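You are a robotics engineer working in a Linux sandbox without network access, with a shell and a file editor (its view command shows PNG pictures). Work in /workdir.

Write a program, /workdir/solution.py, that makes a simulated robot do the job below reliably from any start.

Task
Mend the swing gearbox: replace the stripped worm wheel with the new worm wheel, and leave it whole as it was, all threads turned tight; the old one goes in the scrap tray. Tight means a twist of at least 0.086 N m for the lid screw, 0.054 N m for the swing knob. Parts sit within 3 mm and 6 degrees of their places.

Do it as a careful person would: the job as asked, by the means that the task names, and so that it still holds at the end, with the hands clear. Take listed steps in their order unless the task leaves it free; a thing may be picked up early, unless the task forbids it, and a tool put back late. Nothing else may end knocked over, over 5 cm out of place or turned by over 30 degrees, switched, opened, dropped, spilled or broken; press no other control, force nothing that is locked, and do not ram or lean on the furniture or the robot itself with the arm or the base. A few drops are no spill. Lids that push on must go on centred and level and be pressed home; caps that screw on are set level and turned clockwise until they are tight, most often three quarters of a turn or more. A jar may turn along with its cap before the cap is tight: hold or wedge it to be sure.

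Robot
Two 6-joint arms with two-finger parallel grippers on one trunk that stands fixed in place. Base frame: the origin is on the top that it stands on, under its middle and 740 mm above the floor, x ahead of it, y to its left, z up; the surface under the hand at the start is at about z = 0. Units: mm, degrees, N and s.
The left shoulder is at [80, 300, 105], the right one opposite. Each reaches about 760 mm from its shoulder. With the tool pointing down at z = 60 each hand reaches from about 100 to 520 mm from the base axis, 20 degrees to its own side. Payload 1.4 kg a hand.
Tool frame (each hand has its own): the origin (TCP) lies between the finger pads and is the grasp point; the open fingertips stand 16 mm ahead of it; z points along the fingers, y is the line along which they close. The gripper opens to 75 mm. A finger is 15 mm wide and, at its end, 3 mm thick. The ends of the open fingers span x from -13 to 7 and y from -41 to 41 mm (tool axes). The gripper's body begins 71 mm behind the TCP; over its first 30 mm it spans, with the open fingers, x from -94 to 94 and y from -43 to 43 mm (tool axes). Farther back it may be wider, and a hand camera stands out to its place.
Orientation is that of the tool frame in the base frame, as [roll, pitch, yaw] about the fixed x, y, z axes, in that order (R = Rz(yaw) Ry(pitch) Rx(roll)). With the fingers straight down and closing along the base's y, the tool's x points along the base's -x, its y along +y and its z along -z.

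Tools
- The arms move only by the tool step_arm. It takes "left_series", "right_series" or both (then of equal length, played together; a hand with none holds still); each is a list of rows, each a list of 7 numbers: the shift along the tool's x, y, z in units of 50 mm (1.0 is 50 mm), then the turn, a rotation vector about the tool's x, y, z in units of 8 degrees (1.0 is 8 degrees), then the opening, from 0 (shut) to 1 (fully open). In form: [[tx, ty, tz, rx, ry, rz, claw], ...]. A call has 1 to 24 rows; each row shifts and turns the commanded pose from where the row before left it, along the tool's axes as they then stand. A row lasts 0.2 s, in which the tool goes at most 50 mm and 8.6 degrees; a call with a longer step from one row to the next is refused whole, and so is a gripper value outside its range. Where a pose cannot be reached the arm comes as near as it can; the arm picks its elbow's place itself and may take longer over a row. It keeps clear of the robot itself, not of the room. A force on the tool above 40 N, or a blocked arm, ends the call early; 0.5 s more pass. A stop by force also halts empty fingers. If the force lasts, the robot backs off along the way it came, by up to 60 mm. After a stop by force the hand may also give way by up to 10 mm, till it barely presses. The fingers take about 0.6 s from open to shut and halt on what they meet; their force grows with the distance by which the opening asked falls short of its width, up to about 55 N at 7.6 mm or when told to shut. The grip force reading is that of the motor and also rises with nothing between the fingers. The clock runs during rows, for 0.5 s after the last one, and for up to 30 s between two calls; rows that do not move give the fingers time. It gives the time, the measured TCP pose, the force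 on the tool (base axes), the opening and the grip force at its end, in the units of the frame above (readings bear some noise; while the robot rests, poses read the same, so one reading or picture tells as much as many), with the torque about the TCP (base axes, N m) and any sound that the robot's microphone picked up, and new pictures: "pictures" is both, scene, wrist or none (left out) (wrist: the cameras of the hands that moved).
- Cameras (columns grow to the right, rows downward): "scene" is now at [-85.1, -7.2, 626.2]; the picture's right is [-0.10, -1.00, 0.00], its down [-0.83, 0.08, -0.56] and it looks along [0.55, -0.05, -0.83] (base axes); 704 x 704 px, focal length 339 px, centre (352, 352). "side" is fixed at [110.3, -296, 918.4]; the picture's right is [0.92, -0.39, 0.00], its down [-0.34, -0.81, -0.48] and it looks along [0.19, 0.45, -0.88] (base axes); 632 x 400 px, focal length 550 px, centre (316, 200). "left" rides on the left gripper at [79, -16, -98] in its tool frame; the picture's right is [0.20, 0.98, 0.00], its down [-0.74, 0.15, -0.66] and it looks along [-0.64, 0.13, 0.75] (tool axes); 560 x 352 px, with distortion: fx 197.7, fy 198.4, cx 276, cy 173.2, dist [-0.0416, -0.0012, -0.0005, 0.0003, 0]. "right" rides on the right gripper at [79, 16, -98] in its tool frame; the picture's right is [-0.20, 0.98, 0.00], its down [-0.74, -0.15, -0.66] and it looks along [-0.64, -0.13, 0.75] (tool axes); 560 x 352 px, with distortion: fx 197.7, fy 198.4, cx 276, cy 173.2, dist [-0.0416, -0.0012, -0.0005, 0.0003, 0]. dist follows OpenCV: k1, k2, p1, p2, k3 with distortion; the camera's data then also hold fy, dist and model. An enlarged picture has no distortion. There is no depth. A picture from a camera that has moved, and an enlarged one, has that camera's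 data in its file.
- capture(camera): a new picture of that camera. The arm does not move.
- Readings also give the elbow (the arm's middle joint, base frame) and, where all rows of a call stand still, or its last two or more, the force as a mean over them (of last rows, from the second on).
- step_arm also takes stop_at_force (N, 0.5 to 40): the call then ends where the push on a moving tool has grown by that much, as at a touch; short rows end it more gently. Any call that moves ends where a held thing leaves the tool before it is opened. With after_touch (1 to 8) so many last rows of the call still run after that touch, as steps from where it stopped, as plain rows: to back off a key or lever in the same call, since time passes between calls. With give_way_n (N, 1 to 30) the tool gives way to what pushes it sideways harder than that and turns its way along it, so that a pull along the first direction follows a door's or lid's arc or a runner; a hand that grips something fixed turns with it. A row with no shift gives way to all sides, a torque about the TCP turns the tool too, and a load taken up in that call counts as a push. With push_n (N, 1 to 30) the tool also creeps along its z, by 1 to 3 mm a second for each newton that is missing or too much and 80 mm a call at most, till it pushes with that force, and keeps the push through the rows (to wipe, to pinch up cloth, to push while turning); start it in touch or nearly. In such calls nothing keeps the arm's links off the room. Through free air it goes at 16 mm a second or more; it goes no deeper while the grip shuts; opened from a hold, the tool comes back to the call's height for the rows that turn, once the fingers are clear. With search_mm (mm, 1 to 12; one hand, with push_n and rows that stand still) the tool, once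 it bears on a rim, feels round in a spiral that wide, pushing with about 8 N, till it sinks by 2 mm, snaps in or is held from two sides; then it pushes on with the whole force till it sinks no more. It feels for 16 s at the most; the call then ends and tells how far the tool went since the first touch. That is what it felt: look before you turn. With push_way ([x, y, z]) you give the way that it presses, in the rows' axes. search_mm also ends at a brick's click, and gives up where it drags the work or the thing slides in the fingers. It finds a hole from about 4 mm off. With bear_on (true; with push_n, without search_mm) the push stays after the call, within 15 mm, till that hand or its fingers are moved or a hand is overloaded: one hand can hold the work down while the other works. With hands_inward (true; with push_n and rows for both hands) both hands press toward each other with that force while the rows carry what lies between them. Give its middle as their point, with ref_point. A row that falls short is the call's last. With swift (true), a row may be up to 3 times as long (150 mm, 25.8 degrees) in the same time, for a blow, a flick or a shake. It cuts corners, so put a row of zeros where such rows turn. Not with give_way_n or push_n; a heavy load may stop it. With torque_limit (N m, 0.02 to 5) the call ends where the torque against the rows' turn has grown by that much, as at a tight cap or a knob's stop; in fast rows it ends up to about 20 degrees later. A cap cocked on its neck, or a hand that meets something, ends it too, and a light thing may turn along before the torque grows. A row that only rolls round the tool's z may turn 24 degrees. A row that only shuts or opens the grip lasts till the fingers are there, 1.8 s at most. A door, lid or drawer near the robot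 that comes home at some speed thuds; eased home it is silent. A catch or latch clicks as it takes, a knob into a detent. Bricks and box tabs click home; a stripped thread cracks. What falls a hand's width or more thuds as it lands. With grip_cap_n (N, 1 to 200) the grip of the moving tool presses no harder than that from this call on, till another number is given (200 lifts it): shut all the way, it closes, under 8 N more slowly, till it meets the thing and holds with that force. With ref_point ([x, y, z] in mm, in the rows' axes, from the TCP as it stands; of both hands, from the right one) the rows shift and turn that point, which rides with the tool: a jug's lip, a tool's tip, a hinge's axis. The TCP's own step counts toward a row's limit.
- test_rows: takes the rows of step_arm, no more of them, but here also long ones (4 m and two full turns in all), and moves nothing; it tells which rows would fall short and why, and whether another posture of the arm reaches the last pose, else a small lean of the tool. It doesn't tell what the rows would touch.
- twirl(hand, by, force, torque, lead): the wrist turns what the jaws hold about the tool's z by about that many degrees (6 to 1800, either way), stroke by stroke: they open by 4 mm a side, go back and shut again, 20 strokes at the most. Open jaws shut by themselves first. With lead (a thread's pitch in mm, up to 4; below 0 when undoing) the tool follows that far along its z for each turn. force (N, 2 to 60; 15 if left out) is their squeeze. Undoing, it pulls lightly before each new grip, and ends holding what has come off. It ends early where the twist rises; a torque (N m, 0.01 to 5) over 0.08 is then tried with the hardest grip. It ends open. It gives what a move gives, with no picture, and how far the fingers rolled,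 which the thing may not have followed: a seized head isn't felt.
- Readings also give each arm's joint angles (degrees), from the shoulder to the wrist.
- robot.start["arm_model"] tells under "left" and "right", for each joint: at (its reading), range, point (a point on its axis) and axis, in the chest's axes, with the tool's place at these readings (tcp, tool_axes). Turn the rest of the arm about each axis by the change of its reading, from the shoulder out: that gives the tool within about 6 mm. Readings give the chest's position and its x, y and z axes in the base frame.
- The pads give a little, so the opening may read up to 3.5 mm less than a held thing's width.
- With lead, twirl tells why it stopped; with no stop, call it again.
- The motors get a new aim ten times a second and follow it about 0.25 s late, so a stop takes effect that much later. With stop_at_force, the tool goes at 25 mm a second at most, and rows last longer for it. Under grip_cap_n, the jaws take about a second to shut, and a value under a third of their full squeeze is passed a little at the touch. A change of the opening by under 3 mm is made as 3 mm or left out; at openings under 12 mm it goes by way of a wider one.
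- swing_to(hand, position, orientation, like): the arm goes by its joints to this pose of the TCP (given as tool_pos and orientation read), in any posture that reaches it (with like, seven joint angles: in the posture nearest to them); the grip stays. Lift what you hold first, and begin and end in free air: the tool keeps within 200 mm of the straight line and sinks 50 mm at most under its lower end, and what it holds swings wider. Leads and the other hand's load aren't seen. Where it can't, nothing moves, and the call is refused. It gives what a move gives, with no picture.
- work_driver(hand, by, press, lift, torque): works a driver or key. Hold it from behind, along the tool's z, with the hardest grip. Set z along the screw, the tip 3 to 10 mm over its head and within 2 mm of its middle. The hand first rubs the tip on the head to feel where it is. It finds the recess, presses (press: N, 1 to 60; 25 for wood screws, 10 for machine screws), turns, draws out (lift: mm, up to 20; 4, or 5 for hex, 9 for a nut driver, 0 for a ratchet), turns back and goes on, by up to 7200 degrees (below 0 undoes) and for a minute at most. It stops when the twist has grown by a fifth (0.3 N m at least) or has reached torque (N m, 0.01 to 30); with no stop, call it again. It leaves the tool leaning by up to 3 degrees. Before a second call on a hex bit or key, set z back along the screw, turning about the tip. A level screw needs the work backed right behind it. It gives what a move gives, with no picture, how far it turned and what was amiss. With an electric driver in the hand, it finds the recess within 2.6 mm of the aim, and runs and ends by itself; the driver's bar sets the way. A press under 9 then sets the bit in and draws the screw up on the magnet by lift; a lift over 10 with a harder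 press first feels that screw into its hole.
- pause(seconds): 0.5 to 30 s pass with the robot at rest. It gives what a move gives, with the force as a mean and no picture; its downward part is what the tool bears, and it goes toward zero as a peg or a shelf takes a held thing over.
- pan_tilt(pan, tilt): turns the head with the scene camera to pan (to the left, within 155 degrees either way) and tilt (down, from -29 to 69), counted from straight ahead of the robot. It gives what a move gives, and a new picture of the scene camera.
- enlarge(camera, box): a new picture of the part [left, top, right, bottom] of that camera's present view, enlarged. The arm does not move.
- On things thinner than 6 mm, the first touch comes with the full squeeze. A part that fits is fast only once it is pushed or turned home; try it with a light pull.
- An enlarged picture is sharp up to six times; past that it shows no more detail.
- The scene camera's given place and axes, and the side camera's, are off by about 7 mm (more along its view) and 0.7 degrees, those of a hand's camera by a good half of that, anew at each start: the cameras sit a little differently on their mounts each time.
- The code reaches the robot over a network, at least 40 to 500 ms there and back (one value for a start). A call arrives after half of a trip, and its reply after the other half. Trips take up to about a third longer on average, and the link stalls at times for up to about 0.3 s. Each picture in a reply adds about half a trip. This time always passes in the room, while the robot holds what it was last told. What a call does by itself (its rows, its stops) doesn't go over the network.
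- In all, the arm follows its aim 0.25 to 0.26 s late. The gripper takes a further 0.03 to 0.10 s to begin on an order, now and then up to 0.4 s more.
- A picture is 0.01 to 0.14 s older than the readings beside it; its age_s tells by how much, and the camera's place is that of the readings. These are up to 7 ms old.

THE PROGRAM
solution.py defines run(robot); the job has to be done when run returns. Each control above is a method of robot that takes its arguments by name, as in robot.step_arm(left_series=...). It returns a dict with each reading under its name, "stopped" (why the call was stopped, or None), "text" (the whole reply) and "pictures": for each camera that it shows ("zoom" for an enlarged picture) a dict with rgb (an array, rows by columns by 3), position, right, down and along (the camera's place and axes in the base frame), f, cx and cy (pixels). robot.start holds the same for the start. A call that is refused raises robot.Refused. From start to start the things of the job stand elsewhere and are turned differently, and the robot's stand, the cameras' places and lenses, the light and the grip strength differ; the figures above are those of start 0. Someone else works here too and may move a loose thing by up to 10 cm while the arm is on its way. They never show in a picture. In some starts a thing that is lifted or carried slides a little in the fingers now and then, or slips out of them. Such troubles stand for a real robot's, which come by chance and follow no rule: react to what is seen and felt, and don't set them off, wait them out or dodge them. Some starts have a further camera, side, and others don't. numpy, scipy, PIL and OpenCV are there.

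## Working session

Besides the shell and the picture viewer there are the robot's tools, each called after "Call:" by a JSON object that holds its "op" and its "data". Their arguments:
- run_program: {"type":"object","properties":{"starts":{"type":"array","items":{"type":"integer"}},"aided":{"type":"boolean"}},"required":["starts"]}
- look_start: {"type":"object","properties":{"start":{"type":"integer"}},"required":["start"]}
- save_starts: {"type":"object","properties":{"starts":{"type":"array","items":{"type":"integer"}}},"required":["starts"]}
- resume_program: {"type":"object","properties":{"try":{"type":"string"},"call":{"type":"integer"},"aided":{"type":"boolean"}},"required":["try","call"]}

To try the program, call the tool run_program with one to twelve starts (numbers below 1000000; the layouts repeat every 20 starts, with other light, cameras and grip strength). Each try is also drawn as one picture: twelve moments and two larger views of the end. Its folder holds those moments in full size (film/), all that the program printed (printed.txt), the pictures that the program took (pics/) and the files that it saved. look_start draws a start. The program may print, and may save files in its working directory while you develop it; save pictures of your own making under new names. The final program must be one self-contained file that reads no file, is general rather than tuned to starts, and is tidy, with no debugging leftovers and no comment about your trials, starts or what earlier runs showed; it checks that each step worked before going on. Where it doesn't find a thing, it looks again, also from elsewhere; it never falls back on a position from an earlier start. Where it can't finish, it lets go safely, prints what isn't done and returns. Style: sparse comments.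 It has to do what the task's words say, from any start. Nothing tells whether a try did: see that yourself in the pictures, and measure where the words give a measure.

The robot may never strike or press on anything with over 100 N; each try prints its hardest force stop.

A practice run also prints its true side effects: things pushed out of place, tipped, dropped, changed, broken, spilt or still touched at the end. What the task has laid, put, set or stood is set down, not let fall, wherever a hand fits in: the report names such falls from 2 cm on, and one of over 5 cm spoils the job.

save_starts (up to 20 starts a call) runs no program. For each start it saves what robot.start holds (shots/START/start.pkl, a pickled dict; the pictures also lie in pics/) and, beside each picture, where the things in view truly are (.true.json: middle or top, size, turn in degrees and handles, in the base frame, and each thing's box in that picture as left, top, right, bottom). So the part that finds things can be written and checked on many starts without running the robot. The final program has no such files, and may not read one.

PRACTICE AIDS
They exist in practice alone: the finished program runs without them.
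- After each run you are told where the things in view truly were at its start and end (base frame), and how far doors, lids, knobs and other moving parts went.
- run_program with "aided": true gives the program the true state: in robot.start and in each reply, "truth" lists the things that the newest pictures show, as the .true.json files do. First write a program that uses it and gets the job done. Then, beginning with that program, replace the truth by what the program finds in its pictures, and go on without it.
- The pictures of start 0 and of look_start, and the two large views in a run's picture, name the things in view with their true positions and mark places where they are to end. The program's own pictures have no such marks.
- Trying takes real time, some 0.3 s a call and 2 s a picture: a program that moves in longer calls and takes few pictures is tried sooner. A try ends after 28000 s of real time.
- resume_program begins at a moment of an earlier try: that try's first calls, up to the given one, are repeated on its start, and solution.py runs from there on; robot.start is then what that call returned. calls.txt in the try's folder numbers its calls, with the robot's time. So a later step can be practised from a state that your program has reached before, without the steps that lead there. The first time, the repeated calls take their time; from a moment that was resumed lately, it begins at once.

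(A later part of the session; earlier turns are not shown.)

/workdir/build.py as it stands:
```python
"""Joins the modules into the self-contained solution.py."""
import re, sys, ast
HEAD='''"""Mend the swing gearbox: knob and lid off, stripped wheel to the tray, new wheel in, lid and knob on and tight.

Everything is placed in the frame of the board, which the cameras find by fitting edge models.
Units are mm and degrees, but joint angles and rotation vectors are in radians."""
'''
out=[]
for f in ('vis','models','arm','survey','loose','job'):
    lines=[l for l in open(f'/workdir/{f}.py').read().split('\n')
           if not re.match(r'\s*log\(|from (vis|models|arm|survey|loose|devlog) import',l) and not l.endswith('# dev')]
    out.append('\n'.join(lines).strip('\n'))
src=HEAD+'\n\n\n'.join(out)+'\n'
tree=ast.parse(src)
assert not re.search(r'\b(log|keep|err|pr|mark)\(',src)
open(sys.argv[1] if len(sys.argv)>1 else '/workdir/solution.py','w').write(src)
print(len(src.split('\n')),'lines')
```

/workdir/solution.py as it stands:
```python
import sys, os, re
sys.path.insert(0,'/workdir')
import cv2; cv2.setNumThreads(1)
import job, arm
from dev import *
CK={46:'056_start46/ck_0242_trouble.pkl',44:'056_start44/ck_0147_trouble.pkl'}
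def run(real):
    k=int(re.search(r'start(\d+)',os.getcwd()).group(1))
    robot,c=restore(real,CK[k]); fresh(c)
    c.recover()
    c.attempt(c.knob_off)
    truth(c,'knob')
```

```bash
cd /workdir && grep -h -A1 INJECT runs/05[36]_start*/log.txt | grep -v '^--' | paste - - | sed -E 's/lean \[[^]]*\] yaw [-0-9.]*//' | cut -c1-170 | grep " lid " ; echo; grep -E "INJECT|lies|TROUBLE|  screw" runs/056_start47/log.txt | cut -c1-170 | head -40; echo; for d in runs/0[2-4]*_start*; do n=$(grep -c -E "left the (tool|fingers)" $d/log.txt 2>/dev/null); if [ "${n:-0}" -gt 0 ]; then echo $d $(grep -E "TROUBLE.*left the" $d/log.txt | cut -c1-60 | head -3); fi; done
```

```text
430 INJECT lid ['sink', 'set_lid'] [-0.34  0.27 42.41] 	431   lies | err [ 0.   0.  32.8] y-90 t0
521 INJECT lid ['sink', 'set_lid'] [-4.68  1.35 43.4 ] 	522   lies | err [-1.  -1.  32.8] y-90 t0
268 INJECT lid ['draw_out'] [ 0.67  0.18 68.08] 	269   lies | err [ 0.  -1.  32.8] y-90 t0
354 INJECT lid ['travel', 'put'] [  63.44 -151.86   56.37] 	355   lies | err [  64.  -151.    11.8] y-110 t0
272 INJECT lid ['draw_out'] [ 0.57 -0.99 49.67] 	273   lies | err [ 0.   0.  32.8] y-90 t0
505 INJECT lid ['align', 'set_lid'] [-0.03 -1.05 46.28] 	506   lies | err [ 0.  -3.  43.8] y-90 t13
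536 INJECT lid ['draw_out', 'set_lid'] [-1.1  -0.52 85.86] 	537   lies | err [-1.  -6.  42.8] y-89 t13
571 INJECT lid ['travel', 'put', 'set_lid'] [ 65.24 -92.37  89.18] 	572   lies | err [ 66.  -92.   11.8] y-121 t0
393 INJECT lid ['draw_out'] [ 0.28 -1.03 41.26] 	394   lies | err [ 0.   0.  32.8] y-90 t0
395 INJECT lid ['travel', 'put'] [ 38.65 -17.75  78.75] 	396   lies | err [ 50.  -16.   22.8] y-94 t25
432 INJECT lid ['draw_out'] [-0.04 -1.18 45.42] 	433   lies | err [-1.   0.  32.8] y-90 t0

272 INJECT lid ['draw_out'] [ 0.57 -0.99 49.67] lean [ 0.11 -0.15] yaw 89.7
273   lies | err [ 0.   0.  32.8] y-90 t0
273 TROUBLE lid_off injected slip
283   screw [-0.45  0.43 -0.79] 0.93 | err [-0.2  0.3  0.5] y-90 t0
494   screw [-0.43 -0.29  0.98] 0.90 | err [ 0.  -0.1 -0.2] y22 t0
505 INJECT lid ['align', 'set_lid'] [-0.03 -1.05 46.28] lean [ 0.16 -0.1 ] yaw 90.2
506   lies | err [ 0.  -3.  43.8] y-90 t13
506 TROUBLE lid_on injected slip
536 INJECT lid ['draw_out', 'set_lid'] [-1.1  -0.52 85.86] lean [  0.37 -12.62] yaw 90.4
537   lies | err [-1.  -6.  42.8] y-89 t13
537 TROUBLE lid_on injected slip
571 INJECT lid ['travel', 'put', 'set_lid'] [ 65.24 -92.37  89.18] lean [ 0.46 -2.06] yaw 58.5
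572   lies | err [ 66.  -92.   11.8] y-121 t0
572 TROUBLE lid_on injected slip
602   screw [-4.71 -4.44  6.43] 0.19 | err [-52.1 -39.6 -89.2] y-42 t90
659 TROUBLE lid_on the screw had tipped in the lid
683   screw [ 2.78 -2.61 -2.92] 0.24 | err [-59.3 -42.7 -78.9] y-42 t90
740 TROUBLE lid_on the screw had tipped in the lid

runs/031_start7
runs/042_start3 335 TROUBLE old_out the left arm was stopped (stopped in row
runs/044_start22 497 TROUBLE lid_on the right arm was stopped (stopped in row
runs/048_start104 487 TROUBLE lid_on the right arm was stopped (stopped in row
```

```bash
cd /workdir && cp job.py old/job_061.py && python3 build.py && cp solution.py old/solution_061.py && python3 -m pyflakes solution.py 2>/dev/null | head; awk 'length>125' solution.py | wc -l; grep -n "#" solution.py | head -30
```

```text
1822 lines
8
1144:    # Looking
1295:    # Moving
1352:    # Gripping
1577:    # Threads
1644:    # The job's steps; each may be called again after a mishap
```

Call:
{"op": "run_program", "data": {"starts": [112,113,114,115,116,117,118,119,120,121,122,123]}}

```text
start 112: the program ran to its end; ended at 1186 s after 685 calls; force stops 0; side effects: none; picture: runs/061_start112/film.png
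truly, at the start (base frame, mm): new worm wheel middle [202.0, 88.0, 23.0], turned 139.0 degrees; gearbox lid middle [220.0, -95.0, 43.0], turned -90.0 degrees; lid screw middle [220.0, -133.0, 55.0], turned -90.0 degrees; swing knob middle [217.0, -71.0, 69.0], turned -90.0 degrees; scrap top [316.0, 56.0, 16.0], turned 167.0 degrees; gearbox leaflet middle [545.0, -78.0, 133.0], turned -89.0 degrees; gearbox board middle [265.0, -95.0, 13.0], turned -90.0 degrees; gearbox housing middle [220.0, -88.0, 40.0], turned -90.0 degrees; scrap tray middle [316.0, 56.0, 23.0], turned 167.0 degrees
truly, at the end (base frame, mm): crank gear middle [217.0, -96.0, 27.0], turned -89.0 degrees; new worm wheel middle [217.0, -71.0, 37.0], turned -175.0 degrees; gearbox lid middle [220.0, -95.0, 43.0], turned -90.0 degrees; lid screw middle [220.0, -133.0, 55.0], turned -100.0 degrees; swing knob middle [217.0, -71.0, 69.0], turned -91.0 degrees; stripped worm wheel middle [316.0, 58.0, 27.0], turned -127.0 degrees; scrap top [316.0, 56.0, 16.0], turned 167.0 degrees; gearbox housing middle [220.0, -88.0, 40.0], turned -90.0 degrees; gearbox board middle [265.0, -95.0, 13.0], turned -90.0 degrees; scrap tray middle [316.0, 56.0, 23.0], turned 167.0 degrees; gearbox leaflet middle [545.0, -78.0, 133.0], turned -89.0 degrees
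The gearbox is mended.

start 113: the program ran to its end; ended at 1241 s after 708 calls; force stops 0; side effects: none; picture: runs/061_start113/film.png
truly, at the start (base frame, mm): new worm wheel middle [229.0, 131.0, 23.0], turned -104.0 degrees; gearbox lid middle [270.0, -95.0, 43.0], turned -90.0 degrees; lid screw middle [270.0, -133.0, 55.0], turned -90.0 degrees; swing knob middle [267.0, -71.0, 69.0], turned -90.0 degrees; scrap top [375.0, 75.0, 16.0], turned -90.0 degrees; scrap tray middle [375.0, 75.0, 23.0], turned -90.0 degrees; gearbox board middle [315.0, -95.0, 13.0], turned -90.0 degrees; gearbox housing middle [270.0, -88.0, 40.0], turned -90.0 degrees; gearbox leaflet middle [595.0, -95.0, 133.0], turned -90.0 degrees
truly, at the end (base frame, mm): crank gear middle [267.0, -95.0, 27.0], turned -91.0 degrees; new worm wheel middle [268.0, -71.0, 37.0], turned -31.0 degrees; gearbox lid middle [271.0, -95.0, 43.0], turned -90.0 degrees; lid screw middle [271.0, -133.0, 55.0], turned -106.0 degrees; swing knob middle [268.0, -71.0, 69.0], turned -87.0 degrees; stripped worm wheel middle [377.0, 75.0, 27.0], turned 25.0 degrees; scrap top [375.0, 75.0, 16.0], turned -90.0 degrees; gearbox housing middle [271.0, -88.0, 40.0], turned -90.0 degrees; gearbox board middle [315.0, -95.0, 13.0], turned -90.0 degrees; scrap tray middle [375.0, 75.0, 23.0], turned -90.0 degrees
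The gearbox is mended.

start 114: the program ran to its end; ended at 1479 s after 689 calls; force stops 0; side effects: none; picture: runs/061_start114/film.png
truly, at the start (base frame, mm): new worm wheel middle [283.0, -150.0, 23.0], turned 168.0 degrees; gearbox lid middle [220.0, -45.0, 43.0], turned -90.0 degrees; lid screw middle [220.0, -83.0, 55.0], turned -90.0 degrees; swing knob middle [217.0, -21.0, 69.0], turned -90.0 degrees; scrap top [325.0, 125.0, 16.0], turned -90.0 degrees; scrap tray middle [325.0, 125.0, 23.0], turned -90.0 degrees; gearbox leaflet middle [544.0, -70.0, 133.0], turned -87.0 degrees; gearbox board middle [265.0, -45.0, 13.0], turned -90.0 degrees; gearbox housing middle [220.0, -38.0, 40.0], turned -90.0 degrees
truly, at the end (base frame, mm): new worm wheel middle [217.0, -21.0, 37.0], turned -166.0 degrees; gearbox lid middle [220.0, -45.0, 43.0], turned -90.0 degrees; lid screw middle [220.0, -83.0, 55.0], turned -102.0 degrees; swing knob middle [217.0, -21.0, 69.0], turned -90.0 degrees; stripped worm wheel middle [323.0, 126.0, 27.0], turned -89.0 degrees; scrap top [325.0, 125.0, 16.0], turned -90.0 degrees; scrap tray middle [325.0, 125.0, 23.0], turned -90.0 degrees; gearbox housing middle [220.0, -38.0, 40.0], turned -90.0 degrees; gearbox board middle [265.0, -45.0, 13.0], turned -90.0 degrees
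The gearbox is mended.

start 115: the program ran to its end; ended at 1221 s after 706 calls; force stops 0; side effects: none; picture: runs/061_start115/film.png
truly, at the start (base frame, mm): new worm wheel middle [237.0, 103.0, 23.0], turned -91.0 degrees; gearbox lid middle [270.0, -95.0, 43.0], turned -90.0 degrees; lid screw middle [270.0, -133.0, 55.0], turned -90.0 degrees; swing knob middle [267.0, -71.0, 69.0], turned -90.0 degrees; scrap top [373.0, -83.0, 16.0], turned -97.0 degrees; scrap tray middle [373.0, -83.0, 23.0], turned -97.0 degrees; gearbox board middle [315.0, -95.0, 13.0], turned -90.0 degrees; gearbox housing middle [270.0, -88.0, 40.0], turned -90.0 degrees; gearbox leaflet middle [595.0, -95.0, 133.0], turned -90.0 degrees
truly, at the end (base frame, mm): new worm wheel middle [267.0, -71.0, 37.0], turned 161.0 degrees; gearbox lid middle [270.0, -95.0, 43.0], turned -90.0 degrees; lid screw middle [270.0, -133.0, 55.0], turned -105.0 degrees; swing knob middle [267.0, -71.0, 69.0], turned -85.0 degrees; stripped worm wheel middle [371.0, -83.0, 27.0], turned -75.0 degrees; scrap top [373.0, -83.0, 16.0], turned -97.0 degrees; gearbox housing middle [270.0, -88.0, 40.0], turned -90.0 degrees; gearbox board middle [315.0, -95.0, 13.0], turned -90.0 degrees; scrap tray middle [373.0, -83.0, 23.0], turned -97.0 degrees; gearbox leaflet middle [595.0, -95.0, 133.0], turned -90.0 degrees
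The gearbox is mended.

start 116: the program ran to its end; ended at 1278 s after 699 calls; force stops 0; side effects: none; picture: runs/061_start116/film.png
truly, at the start (base frame, mm): new worm wheel middle [303.0, -11.0, 23.0], turned 95.0 degrees; gearbox lid middle [220.0, -45.0, 43.0], turned -90.0 degrees; lid screw middle [220.0, -83.0, 55.0], turned -90.0 degrees; swing knob middle [217.0, -21.0, 69.0], turned -90.0 degrees; scrap top [325.0, 125.0, 16.0], turned -90.0 degrees; scrap tray middle [325.0, 125.0, 23.0], turned -90.0 degrees; gearbox leaflet middle [545.0, -45.0, 133.0], turned -90.0 degrees; gearbox board middle [265.0, -45.0, 13.0], turned -90.0 degrees; gearbox housing middle [220.0, -38.0, 40.0], turned -90.0 degrees
truly, at the end (base frame, mm): crank gear middle [217.0, -45.0, 27.0], turned -89.0 degrees; new worm wheel middle [217.0, -21.0, 37.0], turned 83.0 degrees; gearbox lid middle [220.0, -44.0, 43.0], turned -90.0 degrees; lid screw middle [220.0, -82.0, 55.0], turned -94.0 degrees; swing knob middle [217.0, -20.0, 69.0], turned -94.0 degrees; stripped worm wheel middle [321.0, 126.0, 27.0], turned -71.0 degrees; scrap top [325.0, 125.0, 16.0], turned -90.0 degrees; scrap tray middle [325.0, 125.0, 23.0], turned -90.0 degrees; gearbox housing middle [220.0, -37.0, 40.0], turned -90.0 degrees; gearbox board middle [265.0, -45.0, 13.0], turned -90.0 degrees
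Mishap: the right arm was stopped (stopped in row 5 (right hand): the held thing left the tool; the commanded pose is now the measured one)
The gearbox is mended.

start 117: the program ran to its end; ended at 1551 s after 752 calls; force stops 0; side effects: none; picture: runs/061_start117/film.png
truly, at the start (base frame, mm): new worm wheel middle [252.0, -149.0, 23.0], turned 79.0 degrees; gearbox lid middle [220.0, -45.0, 43.0], turned -90.0 degrees; lid screw middle [220.0, -83.0, 55.0], turned -90.0 degrees; swing knob middle [217.0, -21.0, 69.0], turned -90.0 degrees; scrap top [322.0, 107.0, 16.0], turned 14.0 degrees; scrap tray middle [322.0, 107.0, 23.0], turned 14.0 degrees; gearbox leaflet middle [544.0, -38.0, 133.0], turned -87.0 degrees; gearbox board middle [265.0, -45.0, 13.0], turned -90.0 degrees; gearbox housing middle [220.0, -38.0, 40.0], turned -90.0 degrees
truly, at the end (base frame, mm): crank gear middle [218.0, -45.0, 27.0], turned -89.0 degrees; new worm wheel middle [218.0, -21.0, 37.0], turned 130.0 degrees; gearbox lid middle [221.0, -45.0, 43.0], turned -90.0 degrees; lid screw middle [220.0, -83.0, 55.0], turned -94.0 degrees; swing knob middle [217.0, -21.0, 69.0], turned -93.0 degrees; stripped worm wheel middle [322.0, 108.0, 27.0], turned -106.0 degrees; scrap top [322.0, 107.0, 16.0], turned 14.0 degrees; scrap tray middle [322.0, 107.0, 23.0], turned 14.0 degrees; gearbox housing middle [220.0, -38.0, 40.0], turned -90.0 degrees; gearbox board middle [265.0, -45.0, 13.0], turned -90.0 degrees
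Mishap: the new worm wheel isn't where it was
The gearbox is mended.

start 118: the program ran to its end; ended at 1423 s after 685 calls; force stops 0; side effects: none; picture: runs/061_start118/film.png
truly, at the start (base frame, mm): new worm wheel middle [214.0, 159.0, 23.0], turned 157.0 degrees; gearbox lid middle [270.0, 5.0, 43.0], turned -90.0 degrees; lid screw middle [270.0, -33.0, 55.0], turned -90.0 degrees; swing knob middle [267.0, 29.0, 69.0], turned -90.0 degrees; scrap top [375.0, 59.0, 16.0], turned -6.0 degrees; scrap tray middle [375.0, 59.0, 23.0], turned -6.0 degrees; gearbox board middle [315.0, 5.0, 13.0], turned -90.0 degrees; gearbox housing middle [270.0, 12.0, 40.0], turned -90.0 degrees; gearbox leaflet middle [595.0, 5.0, 133.0], turned -90.0 degrees
truly, at the end (base frame, mm): crank gear middle [268.0, 5.0, 27.0], turned -90.0 degrees; new worm wheel middle [268.0, 29.0, 37.0], turned 145.0 degrees; gearbox lid middle [270.0, 5.0, 43.0], turned -90.0 degrees; lid screw middle [271.0, -33.0, 55.0], turned -96.0 degrees; swing knob middle [267.0, 29.0, 69.0], turned -93.0 degrees; stripped worm wheel middle [373.0, 61.0, 27.0], turned -130.0 degrees; scrap top [375.0, 59.0, 16.0], turned -6.0 degrees; scrap tray middle [375.0, 59.0, 23.0], turned -6.0 degrees; gearbox housing middle [270.0, 12.0, 40.0], turned -90.0 degrees; gearbox board middle [315.0, 5.0, 13.0], turned -90.0 degrees
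The gearbox is mended.

start 119: the program ran to its end; ended at 1251 s after 698 calls; force stops 0; side effects: none; picture: runs/061_start119/film.png
truly, at the start (base frame, mm): new worm wheel middle [210.0, 10.0, 23.0], turned -165.0 degrees; gearbox lid middle [270.0, -95.0, 43.0], turned -90.0 degrees; lid screw middle [270.0, -133.0, 55.0], turned -90.0 degrees; swing knob middle [267.0, -71.0, 69.0], turned -90.0 degrees; scrap top [372.0, 39.0, 16.0], turned -21.0 degrees; gearbox board middle [315.0, -95.0, 13.0], turned -90.0 degrees; gearbox housing middle [270.0, -88.0, 40.0], turned -90.0 degrees; scrap tray middle [372.0, 39.0, 23.0], turned -21.0 degrees; gearbox leaflet middle [595.0, -95.0, 133.0], turned -90.0 degrees
truly, at the end (base frame, mm): crank gear middle [268.0, -96.0, 27.0], turned -92.0 degrees; new worm wheel middle [267.0, -71.0, 37.0], turned 176.0 degrees; gearbox lid middle [271.0, -95.0, 43.0], turned -90.0 degrees; lid screw middle [271.0, -133.0, 55.0], turned -109.0 degrees; swing knob middle [268.0, -71.0, 69.0], turned -87.0 degrees; stripped worm wheel middle [371.0, 42.0, 27.0], turned 36.0 degrees; scrap top [372.0, 39.0, 16.0], turned -21.0 degrees; gearbox housing middle [271.0, -88.0, 40.0], turned -90.0 degrees; gearbox board middle [315.0, -95.0, 13.0], turned -90.0 degrees; scrap tray middle [372.0, 39.0, 23.0], turned -21.0 degrees
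The gearbox is mended.

start 120: the program ran to its end; ended at 1268 s after 722 calls; force stops 0; side effects: none; picture: runs/061_start120/film.png
truly, at the start (base frame, mm): new worm wheel middle [198.0, -11.0, 23.0], turned 170.0 degrees; gearbox lid middle [270.0, 5.0, 43.0], turned -90.0 degrees; lid screw middle [270.0, -33.0, 55.0], turned -90.0 degrees; swing knob middle [267.0, 29.0, 69.0], turned -90.0 degrees; scrap top [373.0, 68.0, 16.0], turned 143.0 degrees; scrap tray middle [373.0, 68.0, 23.0], turned 143.0 degrees; gearbox housing middle [270.0, 12.0, 40.0], turned -90.0 degrees; gearbox board middle [315.0, 5.0, 13.0], turned -90.0 degrees; gearbox leaflet middle [595.0, 5.0, 133.0], turned -90.0 degrees
truly, at the end (base frame, mm): crank gear middle [267.0, 5.0, 27.0], turned -90.0 degrees; new worm wheel middle [268.0, 29.0, 37.0], turned -116.0 degrees; gearbox lid middle [271.0, 5.0, 43.0], turned -90.0 degrees; lid screw middle [270.0, -33.0, 55.0], turned -102.0 degrees; swing knob middle [267.0, 29.0, 69.0], turned -98.0 degrees; stripped worm wheel middle [375.0, 72.0, 27.0], turned -88.0 degrees; scrap top [373.0, 68.0, 16.0], turned 143.0 degrees; scrap tray middle [373.0, 68.0, 23.0], turned 143.0 degrees; gearbox housing middle [270.0, 12.0, 40.0], turned -90.0 degrees; gearbox board middle [315.0, 5.0, 13.0], turned -90.0 degrees
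The gearbox is mended.

start 121: the program ran to its end; ended at 1292 s after 680 calls; force stops 0; side effects: none; picture: runs/061_start121/film.png
truly, at the start (base frame, mm): new worm wheel middle [303.0, 138.0, 23.0], turned -99.0 degrees; gearbox lid middle [270.0, -95.0, 43.0], turned -90.0 degrees; lid screw middle [270.0, -133.0, 55.0], turned -90.0 degrees; swing knob middle [267.0, -71.0, 69.0], turned -90.0 degrees; scrap top [373.0, -34.0, 16.0], turned -31.0 degrees; gearbox board middle [315.0, -95.0, 13.0], turned -90.0 degrees; gearbox housing middle [270.0, -88.0, 40.0], turned -90.0 degrees; gearbox leaflet middle [595.0, -95.0, 133.0], turned -90.0 degrees; scrap tray middle [373.0, -34.0, 23.0], turned -31.0 degrees
truly, at the end (base frame, mm): crank gear middle [268.0, -96.0, 27.0], turned -91.0 degrees; new worm wheel middle [268.0, -71.0, 37.0], turned -38.0 degrees; gearbox lid middle [270.0, -95.0, 43.0], turned -90.0 degrees; lid screw middle [270.0, -133.0, 55.0], turned -111.0 degrees; swing knob middle [267.0, -71.0, 69.0], turned -89.0 degrees; stripped worm wheel middle [373.0, -32.0, 27.0], turned -112.0 degrees; scrap top [373.0, -34.0, 16.0], turned -31.0 degrees; gearbox housing middle [270.0, -88.0, 40.0], turned -90.0 degrees; gearbox board middle [315.0, -95.0, 13.0], turned -90.0 degrees; scrap tray middle [373.0, -34.0, 23.0], turned -31.0 degrees
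The gearbox is mended.

start 122: the program ran to its end; ended at 1331 s after 687 calls; force stops 0; side effects: none; picture: runs/061_start122/film.png
truly, at the start (base frame, mm): new worm wheel middle [285.0, 116.0, 23.0], turned 59.0 degrees; gearbox lid middle [270.0, -95.0, 43.0], turned -90.0 degrees; lid screw middle [270.0, -133.0, 55.0], turned -90.0 degrees; swing knob middle [267.0, -71.0, 69.0], turned -90.0 degrees; scrap top [373.0, -77.0, 16.0], turned -112.0 degrees; scrap tray middle [373.0, -77.0, 23.0], turned -112.0 degrees; gearbox board middle [315.0, -95.0, 13.0], turned -90.0 degrees; gearbox housing middle [270.0, -88.0, 40.0], turned -90.0 degrees; gearbox leaflet middle [595.0, -95.0, 133.0], turned -90.0 degrees
truly, at the end (base frame, mm): crank gear middle [267.0, -96.0, 27.0], turned -88.0 degrees; new worm wheel middle [267.0, -71.0, 37.0], turned 128.0 degrees; gearbox lid middle [270.0, -95.0, 43.0], turned -90.0 degrees; lid screw middle [270.0, -133.0, 55.0], turned -105.0 degrees; swing knob middle [267.0, -71.0, 69.0], turned -87.0 degrees; stripped worm wheel middle [373.0, -79.0, 27.0], turned -72.0 degrees; scrap top [373.0, -77.0, 16.0], turned -112.0 degrees; gearbox housing middle [270.0, -88.0, 40.0], turned -90.0 degrees; gearbox board middle [315.0, -95.0, 13.0], turned -90.0 degrees; scrap tray middle [373.0, -77.0, 23.0], turned -112.0 degrees
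The gearbox is mended.

start 123: the program ran to its end; ended at 1262 s after 705 calls; force stops 0; side effects: none; picture: runs/061_start123/film.png
truly, at the start (base frame, mm): new worm wheel middle [251.0, 86.0, 23.0], turned -56.0 degrees; gearbox lid middle [220.0, -45.0, 43.0], turned -90.0 degrees; lid screw middle [220.0, -83.0, 55.0], turned -90.0 degrees; swing knob middle [217.0, -21.0, 69.0], turned -90.0 degrees; scrap top [325.0, 125.0, 16.0], turned -90.0 degrees; scrap tray middle [325.0, 125.0, 23.0], turned -90.0 degrees; gearbox leaflet middle [545.0, -45.0, 133.0], turned -90.0 degrees; gearbox board middle [265.0, -45.0, 13.0], turned -90.0 degrees; gearbox housing middle [220.0, -38.0, 40.0], turned -90.0 degrees
truly, at the end (base frame, mm): crank gear middle [217.0, -45.0, 27.0], turned -89.0 degrees; new worm wheel middle [218.0, -21.0, 37.0], turned -88.0 degrees; gearbox lid middle [220.0, -45.0, 43.0], turned -90.0 degrees; lid screw middle [221.0, -83.0, 55.0], turned -94.0 degrees; swing knob middle [218.0, -21.0, 69.0], turned -88.0 degrees; stripped worm wheel middle [325.0, 124.0, 27.0], turned -90.0 degrees; scrap top [325.0, 125.0, 16.0], turned -90.0 degrees; scrap tray middle [325.0, 125.0, 23.0], turned -90.0 degrees; gearbox housing middle [221.0, -38.0, 40.0], turned -90.0 degrees; gearbox board middle [265.0, -45.0, 13.0], turned -90.0 degrees
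The gearbox is mended.
```

```bash
cd /workdir && for d in runs/056_start42 runs/056_start43 runs/056_start48 runs/056_start50; do echo $d; grep -E "tighten|torque" $d/log.txt | sed -E 's/lean \[[^]]*\]//' | cut -c1-190 | awk '/tighten/{a[n++]=$0} END{for(i=0;i<n;i++) if (a[i] ~ /True/ || (i+1<n && a[i+1] ~ /True/)) print a[i]}'; done; ls runs/061_start115; tail -12 runs/061_start115/calls.txt | cut -c1-200
```

```text
runs/056_start42
706   tighten 7 False 178.53 0.22 [ -1.08 -37.65  53.16]  yaw -51.0 [-0.06, -0.06, 0.15] | err [-0.5  0.2 -0.1] y23 t0
714   tighten 8 True 9.60 0.20 [ -0.28 -36.46  53.12]  yaw 118.1 [0.08, 0.0, -0.14] | err [ 0.5  0.2 -0.1] y15 t1
722   tighten 9 True 10.96 0.17 [ -0.06 -37.2   53.01]  yaw 116.6 [0.12, 0.02, -0.11] | err [-0.5  0.2 -0.1] y13 t0
866   tighten 11 False 178.19 0.34 [-2.35 22.89 56.21]  yaw -41.6 [0.12, -0.05, 0.14] | err [-0.2  0.1 -0.3] y-84 t0
874   tighten 12 True 8.12 0.32 [-2.1  24.37 56.05]  yaw 128.6 [0.2, -0.01, -0.1] | err [ 0.8  1.1 -0.3] y-90 t0
882   tighten 13 True 3.43 0.31 [-3.16 25.6  55.9 ]  yaw 133.6 [0.1, -0.12, -0.15] | err [ 0.8  0.1 -0.3] y-90 t0
runs/056_start43
741   tighten 7 False 178.23 0.23 [  1.45 -39.1   52.97]  yaw -34.6 [0.01, 0.0, 0.17] | err [-0.2  0.7 -0.1] y-79 t0
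749   tighten 8 True 13.63 0.20 [  0.9  -38.12  53.1 ]  yaw 130.2 [0.07, -0.01, -0.1] | err [-0.2  0.7 -0.1] y-93 t0
757   tighten 9 True 15.58 0.16 [  1.14 -38.77  53.08]  yaw 128.2 [0.04, -0.02, -0.11] | err [-0.2  0.7 -0.1] y-95 t0
901   tighten 11 False 178.23 0.35 [-0.83 23.41 56.65]  yaw -27.6 [-0.08, 0.03, 0.15] | err [-0.1  0.4 -0.3] y138 t0
909   tighten 12 True 6.04 0.33 [-3.61 24.75 56.33]  yaw 145.2 [-0.01, -0.03, -0.08] | err [ 0.9  0.4 -0.3] y135 t0
917   tighten 13 True 3.56 0.32 [-3.39 25.   56.38]  yaw 147.6 [0.08, -0.04, -0.17] | err [-0.1  0.4 -0.3] y136 t0
runs/056_start48
658   tighten 7 False 178.59 0.22 [ -3.45 -36.1   53.1 ]  yaw -33.6 [0.11, -0.04, 0.14] | err [-0.3  0.4 -0.1] y-79 t0
666   tighten 8 True 15.70 0.19 [ -0.6  -36.41  52.98]  yaw 128.8 [0.01, -0.01, -0.14] | err [-0.3  0.4 -0.1] y-93 t0
674   tighten 9 True 17.51 0.15 [ -0.59 -37.08  52.92]  yaw 126.9 [0.06, 0.02, -0.11] | err [-0.3  0.4 -0. ] y-94 t0
814   tighten 11 False 178.28 0.34 [-5.25 25.9  56.05]  yaw -26.7 [-0.07, -0.1, 0.14] | err [-0.1 -0.3 -0.3] y-12 t0
822   tighten 12 True 8.68 0.31 [-2.95 23.91 56.42]  yaw 142.4 [0.04, -0.06, -0.06] | err [-0.1 -0.3 -0.3] y-19 t0
830   tighten 13 True 5.03 0.30 [-2.94 24.68 56.05]  yaw 146.1 [0.08, -0.06, -0.17] | err [ 0.9 -0.3 -0.3] y-18 t0
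runs/056_start50
845   tighten 7 False 178.28 0.22 [  0.6  -40.34  53.18]  yaw -36.8 [0.02, -0.02, 0.18] | err [-0.7  0.7 -0.1] y7 t0
853   tighten 8 True 11.27 0.20 [  0.73 -37.89  52.93]  yaw 130.5 [0.09, 0.01, -0.1] | err [ 0.3  0.7 -0.1] y-4 t0
861   tighten 9 True 13.91 0.17 [  0.7  -38.31  52.92]  yaw 127.8 [0.06, -0.03, -0.19] | err [-0.7  0.7 -0.1] y-6 t0
1019   tighten 11 False 178.33 0.35 [-2.16 21.61 56.06]  yaw -29.6 [0.11, 0.04, 0.17] | err [-0.3  0.5 -0.3] y115 t0
1027   tighten 12 True 6.92 0.33 [-2.86 24.75 56.2 ]  yaw 142.2 [0.13, -0.01, -0.14] | err [-0.3 -0.5 -0.3] y110 t0
1035   tighten 13 True 1.70 0.32 [-2.46 24.06 56.17]  yaw 147.3 [0.12, 0.06, -0.08] | err [-0.3 -0.5 -0.3] y110 t0
calls.txt
film
film.png
pics
printed.txt
solution.py
695 1207.6 s pause
696 1209.6 s step_arm
697 1210.7 s step_arm
698 1211.7 s step_arm
699 1212.5 s swing_to
700 1213.8 s step_arm
701 1215.3 s pause
702 1215.3 s capture
703 1215.5 s enlarge
704 1215.6 s capture
705 1215.8 s enlarge
706 1220.8 s step_arm
```

```bash
cd /workdir && ls old; grep -l -i "torque_limit" old/* *.py | head -20; grep -h -i -E "tight|N m" runs/0[0-2]*/printed.txt 2>/dev/null | cut -c1-200 | sort | uniq -c | sort -rn | head -20
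```

```text
arm.py
arm_v2.py
dev.py
ex.py
job_045.py
job_048.py
job_056.py
job_061.py
job_c1.py
job_v1.py
loose_c1.py
models.py
solution_047.py
solution_061.py
survey_c1.py
vis.py
old/job_045.py
old/job_048.py
old/job_056.py
old/job_061.py
old/job_c1.py
old/solution_047.py
old/solution_061.py
arm.py
job.py
solution.py
```

View /workdir/runs/061_start116/film.png

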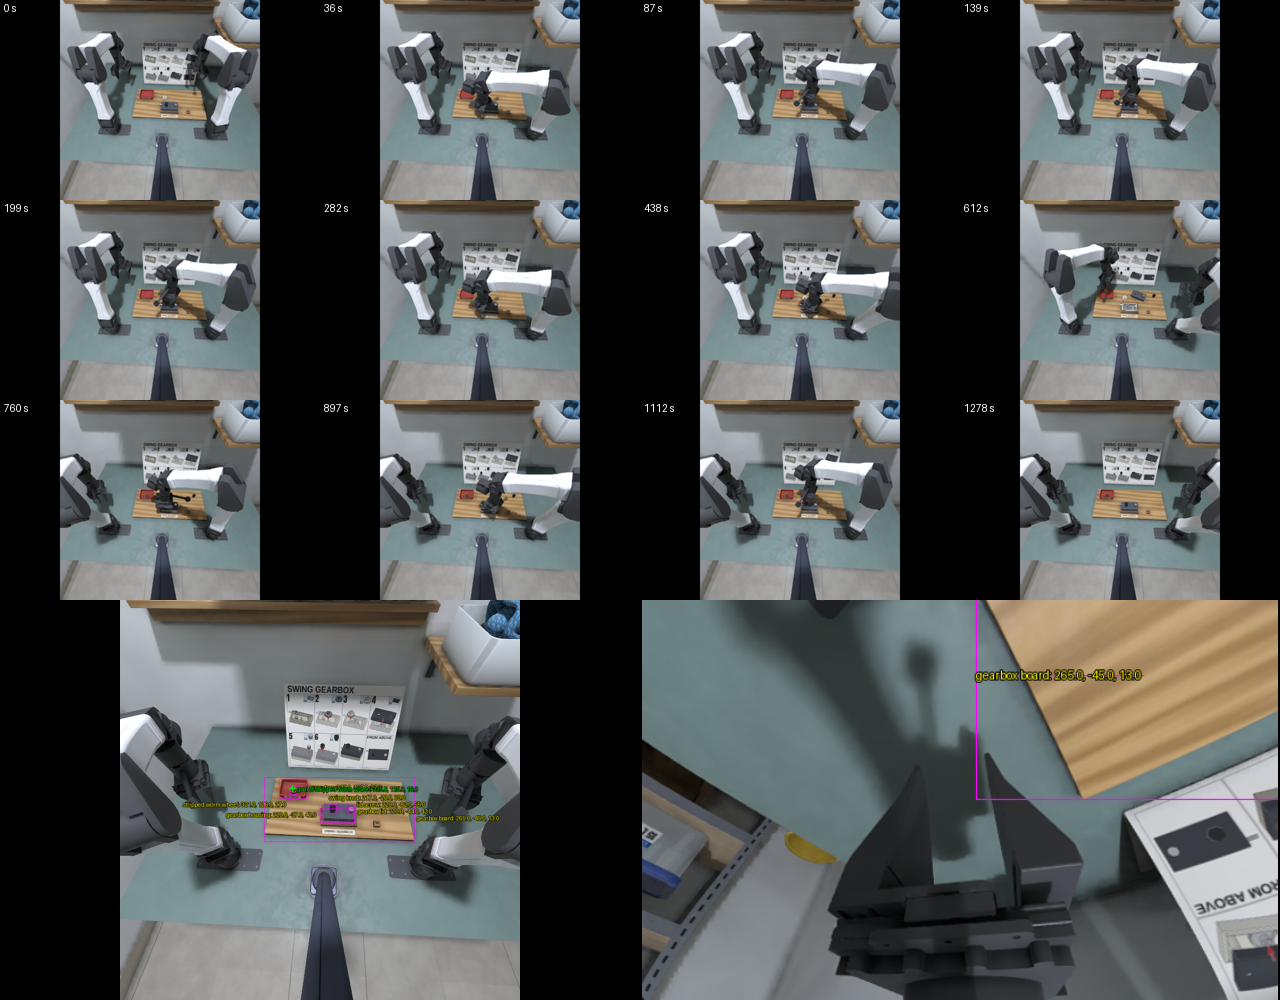

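```bash
cd /workdir && awk 'length>125{print FILENAME": "FNR": "length}' solution.py; sed -n 1,312p solution.py
```

```text
solution.py: 558: 126
solution.py: 573: 130
solution.py: 634: 129
solution.py: 670: 129
solution.py: 972: 126
solution.py: 1186: 126
solution.py: 1240: 128
solution.py: 1363: 129
"""Mend the swing gearbox: knob and lid off, stripped wheel to the tray, new wheel in, lid and knob on and tight.

Everything is placed in the frame of the board, which the cameras find by fitting edge models.
Units are mm and degrees, but joint angles and rotation vectors are in radians."""
import cv2
import numpy as np
from scipy.optimize import lsq_linear
from scipy.spatial import ConvexHull
from scipy.spatial.transform import Rotation


def vec(*a):
    return np.array(a, float)


def unit(v):
    return v / np.maximum(np.linalg.norm(v, axis=-1, keepdims=True), 1e-9)


def rot(v):
    return Rotation.from_rotvec(v).as_matrix()


def rotvec(R):
    return Rotation.from_matrix(R).as_rotvec()


def frame(p=(0, 0, 0), R=None):
    T = np.eye(4)
    T[:3, 3] = p
    if R is not None:
        T[:3, :3] = R
    return T


def inv(T):
    return frame(-T[:3, :3].T @ T[:3, 3], T[:3, :3].T)


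def apply(T, X):
    return np.asarray(X, float) @ T[:3, :3].T + T[:3, 3]


def twist(x):
    return frame(x[:3], rot(x[3:]))


class View:
    """A picture with its lens model and colour gradients."""

    def __init__(self, pic):
        self.rgb = np.asarray(pic["rgb"])
        self.h, self.w = self.rgb.shape[:2]
        self.f = vec(pic["f"], pic.get("fy", pic["f"]))
        self.c = vec(pic["cx"], pic["cy"])
        self.k = pic.get("dist")
        R = np.column_stack([pic["right"], pic["down"], pic["along"]])
        self.told = frame(pic["position"], Rotation.from_matrix(R).as_matrix())
        self.pose, self.covers = self.told, []
        self.image = self.rgb.astype(np.float32)
        self.level = cv2.GaussianBlur(self.image, (0, 0), 2.5) + 12
        self.slopes = {}

    def gradient(self, blur):
        if blur not in self.slopes:
            g = cv2.GaussianBlur(self.image, (0, 0), blur)
            self.slopes[blur] = [cv2.Sobel(g, cv2.CV_32F, *d) * (blur + 0.5) / 3.2 for d in ((1, 0), (0, 1))]
        return self.slopes[blur]

    def pixels(self, C):
        """Pixels of points given in the camera's frame."""
        a = C[..., :2] / np.maximum(C[..., 2:], 1.0)
        if self.k is not None:
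            k1, k2, p1, p2 = self.k[:4]
            x, y = a[..., 0], a[..., 1]
            r = np.minimum(x * x + y * y, 4.0)
            s = 1 + k1 * r + k2 * r * r
            a = np.stack([x * s + 2 * p1 * x * y + p2 * (r + 2 * x * x),
                          y * s + p1 * (r + 2 * y * y) + 2 * p2 * x * y], -1)
        return a * self.f + self.c

    def project(self, X):
        return self.pixels(apply(inv(self.pose), X))

    def on_plane(self, u, z):
        a = (np.asarray(u, float) - self.c) / self.f
        b = a.copy()
        for _ in range(6):
            ray = np.concatenate([b, np.ones_like(b[..., :1])], -1)
            b = b + a - (self.pixels(ray * 100) - self.c) / self.f
        d = np.concatenate([b, np.ones_like(b[..., :1])], -1) @ self.pose[:3, :3].T
        o = self.pose[:3, 3]
        return o + d * ((z - o[2]) / d[..., 2:])

    def inside(self, u, margin=3):
        return ((u > margin) & (u < vec(self.w, self.h) - margin)).all(-1)

    def sample(self, image, u):
        m = (np.asarray(u) - 0.5).astype(np.float32)
        out = cv2.remap(image, m.reshape(-1, m.shape[-2], 2), None, cv2.INTER_LINEAR, borderMode=cv2.BORDER_CONSTANT)
        return out.reshape(m.shape[:-1] + (-1,))


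def zoom_box(view, X):
    """The part of a picture that holds the points X, in the picture's own proportions."""
    u, full = view.project(X), vec(view.w, view.h)
    half = full / 2 * np.clip(((u.max(0) - u.min(0)) / full).max(), 1 / 6, 1)
    middle = np.clip((u.max(0) + u.min(0)) / 2, half, full - half)
    return [float(v) for v in (*(middle - half), *(middle + half))]


def cube(p, half):
    return np.asarray(p) + np.array([(a, b, c) for a in (-1, 1) for b in (-1, 1) for c in (-1, 1)]) * half


class Shape:
    """Sample points on a thing's edges, and the convex solids that may hide them."""

    def __init__(self, step=2.0):
        self.step = step
        self.rows = np.zeros((0, 16))
        self.tubes = []
        self.solids = []
        self.bores = []
        self.skin = np.zeros((0, 3))

    def add(self, X, T, inner, tint, weight, facing):
        X = np.atleast_2d(X)
        n = len(X)
        tint = np.zeros(3) if tint is None else unit(vec(*tint))
        cols = [X, unit(np.broadcast_to(T, X.shape)), np.broadcast_to(inner, X.shape), np.tile(tint, (n, 1)),
                np.full((n, 1), weight), np.broadcast_to(facing, X.shape)]
        self.rows = np.vstack([self.rows, np.hstack(cols)])

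    def line(self, a, b, inner=(0, 0, 0), tint=None, weight=1.0, step=None, facing=(0, 0, 0)):
        a, b = vec(*a), vec(*b)
        length = np.linalg.norm(b - a)
        n = max(2, int(length / (step or self.step)))
        t = np.linspace(min(1.2 / length, 0.25), max(1 - 1.2 / length, 0.75), n)[:, None]
        self.add(a + t * (b - a), b - a, vec(*inner), tint, weight, facing)

    def rectangle(self, x, y, z, side=0, **how):
        """side: 1 keeps the edges whose wall faces the camera, -1 those whose wall is turned away."""
        c = [(x[0], y[0], z), (x[1], y[0], z), (x[1], y[1], z), (x[0], y[1], z)]
        for i in range(4):
            out = vec(*((0, -1, 0), (1, 0, 0), (0, 1, 0), (-1, 0, 0))[i])
            self.line(c[i], c[(i + 1) % 4], (np.mean(x), np.mean(y), z), facing=side * out, **how)

    def circle(self, centre, r, tint=None, weight=1.0, side=0):
        a = np.linspace(0, 2 * np.pi, max(16, int(8 * r / self.step)), endpoint=False)
        d = np.column_stack([np.cos(a), np.sin(a), 0 * a])
        self.add(vec(*centre) + r * d, np.cross([0, 0, 1], d), vec(*centre), tint, weight, side * d)

    def bore(self, centre, r, facing, **how):
        self.bores.append((vec(*centre), r, facing))
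        self.circle(centre, r, **how)

    def tube(self, xy, r, z, tint=None, weight=1.0, solid=True):
        self.tubes.append((vec(*xy), r, z, tint, weight))
        if solid:
            a = np.linspace(0, 2 * np.pi, 16, endpoint=False)
            self.solid([(xy[0] + k * (r - 0.2) * np.cos(t), xy[1] + k * (r - 0.2) * np.sin(t), h)
                        for t in a for k in (1, 0.75, 0.5) for h in np.linspace(z[0] + 0.2, z[1] - 0.2, 3)])

    def solid(self, corners):
        self.skin = np.vstack([self.skin, corners])
        self.solids.append(np.unique(ConvexHull(np.array(corners, float)).equations.round(5), axis=0))

    def block(self, x, y, z, e=0.3):
        self.solid([(a, b, c) for a in (x[0] + e, x[1] - e) for b in (y[0] + e, y[1] - e) for c in (z[0] + e, z[1] - e)])

    def walls(self, x, y, thick, z):
        for k in (1, -1):
            self.block(sorted((k * x, k * (x - thick))), (-y, y), z)
            self.block((-x, x), sorted((k * y, k * (y - thick))), z)

    def edges(self, eye):
        """The samples together with the round parts' outlines as seen from eye."""
        extra = Shape(self.step / 2)
        for xy, r, z, tint, weight in self.tubes:
            d = eye[:2] - xy
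            far = np.linalg.norm(d)
            if far > 1.5 * r and weight > 0:
                for s in (1, -1):
                    p = xy + r * (r * d + s * np.sqrt(far ** 2 - r ** 2) * vec(-d[1], d[0])) / far ** 2
                    extra.line((*p, z[0]), (*p, z[1]), (*xy, np.mean(z)), tint, weight)
        return np.vstack([self.rows, extra.rows])

    def among(self, things):
        """This shape, hidden in part by other shapes that stand at given poses."""
        s = Shape(self.step)
        s.rows, s.tubes = self.rows, self.tubes
        s.solids = self.solids + [planes @ inv(T) for shape, T in things for planes in shape.solids]
        return s

    def distance(self, X):
        """Roughly how far each point lies outside the solids."""
        return np.min([(X @ planes[:, :3].T + planes[:, 3]).max(-1) for planes in self.solids], 0)

    def hides(self, eye, X):
        hidden = np.zeros(len(X), bool)
        for planes in self.solids:
            a = planes[:, :3] @ eye + planes[:, 3]
            d = (X - eye) @ planes[:, :3].T
            t = -a / np.where(np.abs(d) < 1e-9, 1e-9, d)
            enter = np.where(d < 0, t, 0).max(1)
            leave = np.where(d >= 0, t, 1).min(1)
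            hidden |= np.maximum(enter, 0) < np.minimum(leave, 1)
        return hidden


def visible_edges(view, shape, T):
    """Edge samples of a shape at T that the view shows, their pixels and their outward normals."""
    A = inv(view.pose) @ T
    eye = inv(A)[:3, 3]
    rows = shape.edges(eye)
    C = apply(A, rows[:, :3])
    rows = rows[(C[:, 2] > 30) & view.inside(view.pixels(C)) & (((eye - rows[:, :3]) * rows[:, 13:]).sum(1) >= 0)]
    rows = rows[~shape.among([(s, inv(T) @ S) for s, S in view.covers]).hides(eye, rows[:, :3])]
    u = view.pixels(apply(A, rows[:, :3]))
    t = unit(view.pixels(apply(A, rows[:, :3] + 0.2 * rows[:, 3:6])) - u)
    n = np.column_stack([-t[:, 1], t[:, 0]])
    n *= np.where(((u - view.pixels(apply(A, rows[:, 6:9]))) * n).sum(1) < 0, -1, 1)[:, None]
    return rows, u, n


def edge_response(view, u, n, tint, blur, local=False):
    """Strength of the expected edge at pixels u (samples x places x 2)."""
    level = np.maximum(view.sample(view.level, u), 12)
    if not local:
        level = level.mean(1, keepdims=True)
    gx, gy = (view.sample(g, u) / level for g in view.gradient(blur))
    nx, ny = n[:, 0, None, None], n[:, 1, None, None]
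    across, along = gx * nx + gy * ny, gy * nx - gx * ny
    signed = np.abs(tint).sum(1)[:, None] > 0
    a = np.where(signed, -(across * tint[:, None]).sum(2), np.linalg.norm(across, axis=2))
    b = np.where(signed, np.abs((along * tint[:, None]).sum(2)), np.linalg.norm(along, axis=2))
    return a, b


def fit(view, shape, start, spread, reach=6.0, rounds=3, floor=0.035):
    """Refine a shape's pose against the edges in a view.

    spread gives the prior's deviations in the shape's own axes (mm, degrees).
    Returns the pose, the share of samples that lie on an edge, and the pose's covariance."""
    sd = np.r_[spread[:3], np.radians(spread[3:])]
    x, h = np.zeros(6), vec(0.01, 0.01, 0.01, 1e-4, 1e-4, 1e-4)
    for k in range(rounds):
        r = max(2.5, reach / 2 ** k)
        steps = np.arange(-r, r + 0.01, 0.5)
        rows, u, n = visible_edges(view, shape, start @ twist(x))
        if len(rows) < 12:
            return start, 0.0, np.diag(sd ** 2)
        a, b = edge_response(view, u[:, None] + steps[:, None] * n[:, None], n, rows[:, 9:12], 1.0 if r < 8 else 1.5)
        mid, lo, hi = a[:, 1:-1], a[:, :-2], a[:, 2:]
        power = np.where((mid >= lo) & (mid > hi) & (mid > floor) & (mid > 1.5 * b[:, 1:-1]), mid, 0)
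        place = steps[1:-1] + 0.25 * (lo - hi) / np.minimum(lo - 2 * mid + hi, -1e-6)
        best = np.argsort(-power, 1)[:, :3]
        strength = np.minimum(np.take_along_axis(power, best, 1) / (5 * floor), 1)
        place, weight = np.clip(np.take_along_axis(place, best, 1), -r, r), rows[:, 12]
        moved = [((view.project(apply(start @ twist(x + h * e), rows[:, :3])) - u) * n).sum(1) for e in np.eye(6)]
        J, dx = np.column_stack(moved) / h, np.zeros(6)
        for s in np.geomspace(r / 2, max(0.6, r / 5), 8):
            miss = place - (J @ dx)[:, None]
            p = strength * np.exp(-0.5 * (miss / s) ** 2)
            w = weight[:, None] * p / (p.sum(1, keepdims=True) + 0.3) / (4 * s * s)
            H = J.T @ (J * w.sum(1)[:, None]) + np.diag(1 / sd ** 2)
            dx += np.linalg.solve(H, J.T @ (w * miss).sum(1) - (x + dx) / sd ** 2)
        x += dx
    near = (np.abs(place - (J @ dx)[:, None]) < 1.0) & (strength > 0)
    return start @ twist(x), float(weight @ near.any(1) / weight.sum()), np.linalg.inv(H)


def edge_scores(view, shape, T, moves, blur):
    """How well a shape's edges show after each of many small moves (4 x 4, applied after T)."""
    rows, _, n = visible_edges(view, shape, T)
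    if len(rows) < 12:
        return np.zeros(len(moves))
    pick = np.linspace(0, len(rows) - 1, min(len(rows), 200)).astype(int)
    rows, n, X = rows[pick], n[pick], apply(T, rows[pick, :3])
    u = view.project(np.einsum("kij,nj->nki", moves[:, :3, :3], X) + moves[:, :3, 3])
    a, b = edge_response(view, u, n, rows[:, 9:12], blur, True)
    return rows[:, 12] @ np.clip(a - b, 0, 0.2) / rows[:, 12].sum()


def grid(reach, step):
    g = np.arange(-reach, reach + 0.01, step)
    return np.stack(np.meshgrid(g, g), -1).reshape(-1, 2)


def sweep(view, shape, T, reach, rolls=(0,), blur=2.0):
    """Coarse search for a shape over small turns of the camera, up to reach pixels."""
    shifts = grid(reach, blur)
    turns = np.tile(np.eye(4), (len(shifts), 1, 1))
    turns[:, :3, :3] = rot(np.column_stack([-shifts[:, 1], shifts[:, 0], 0 * shifts[:, 0]]) / view.f[0])
    turns = view.pose @ turns @ inv(view.pose)
    found = []
    for roll in rolls:
        S = frame(T[:3, 3], rot(np.radians(roll) * unit(T[:3, 3] - view.pose[:3, 3])) @ T[:3, :3])
        score = edge_scores(view, shape, S, turns, blur) * (1 - 0.15 * (shifts ** 2).sum(1) / reach ** 2)
        found.append((score.max(), turns[score.argmax()] @ S))
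    return max(found, key=lambda f: f[0])[1]


def slide(view, shape, poses, reach, step):
    """Coarse search for a shape over level shifts of the given poses, up to reach mm."""
    shifts = grid(reach, step)
    moves = np.tile(np.eye(4), (len(shifts), 1, 1))
    moves[:, :2, 3] = shifts
    found = []
    for T in poses:
        blur = round(float(np.clip(0.7 * step * view.f[0] / np.linalg.norm(T[:3, 3] - view.pose[:3, 3]), 1, 4)))
```

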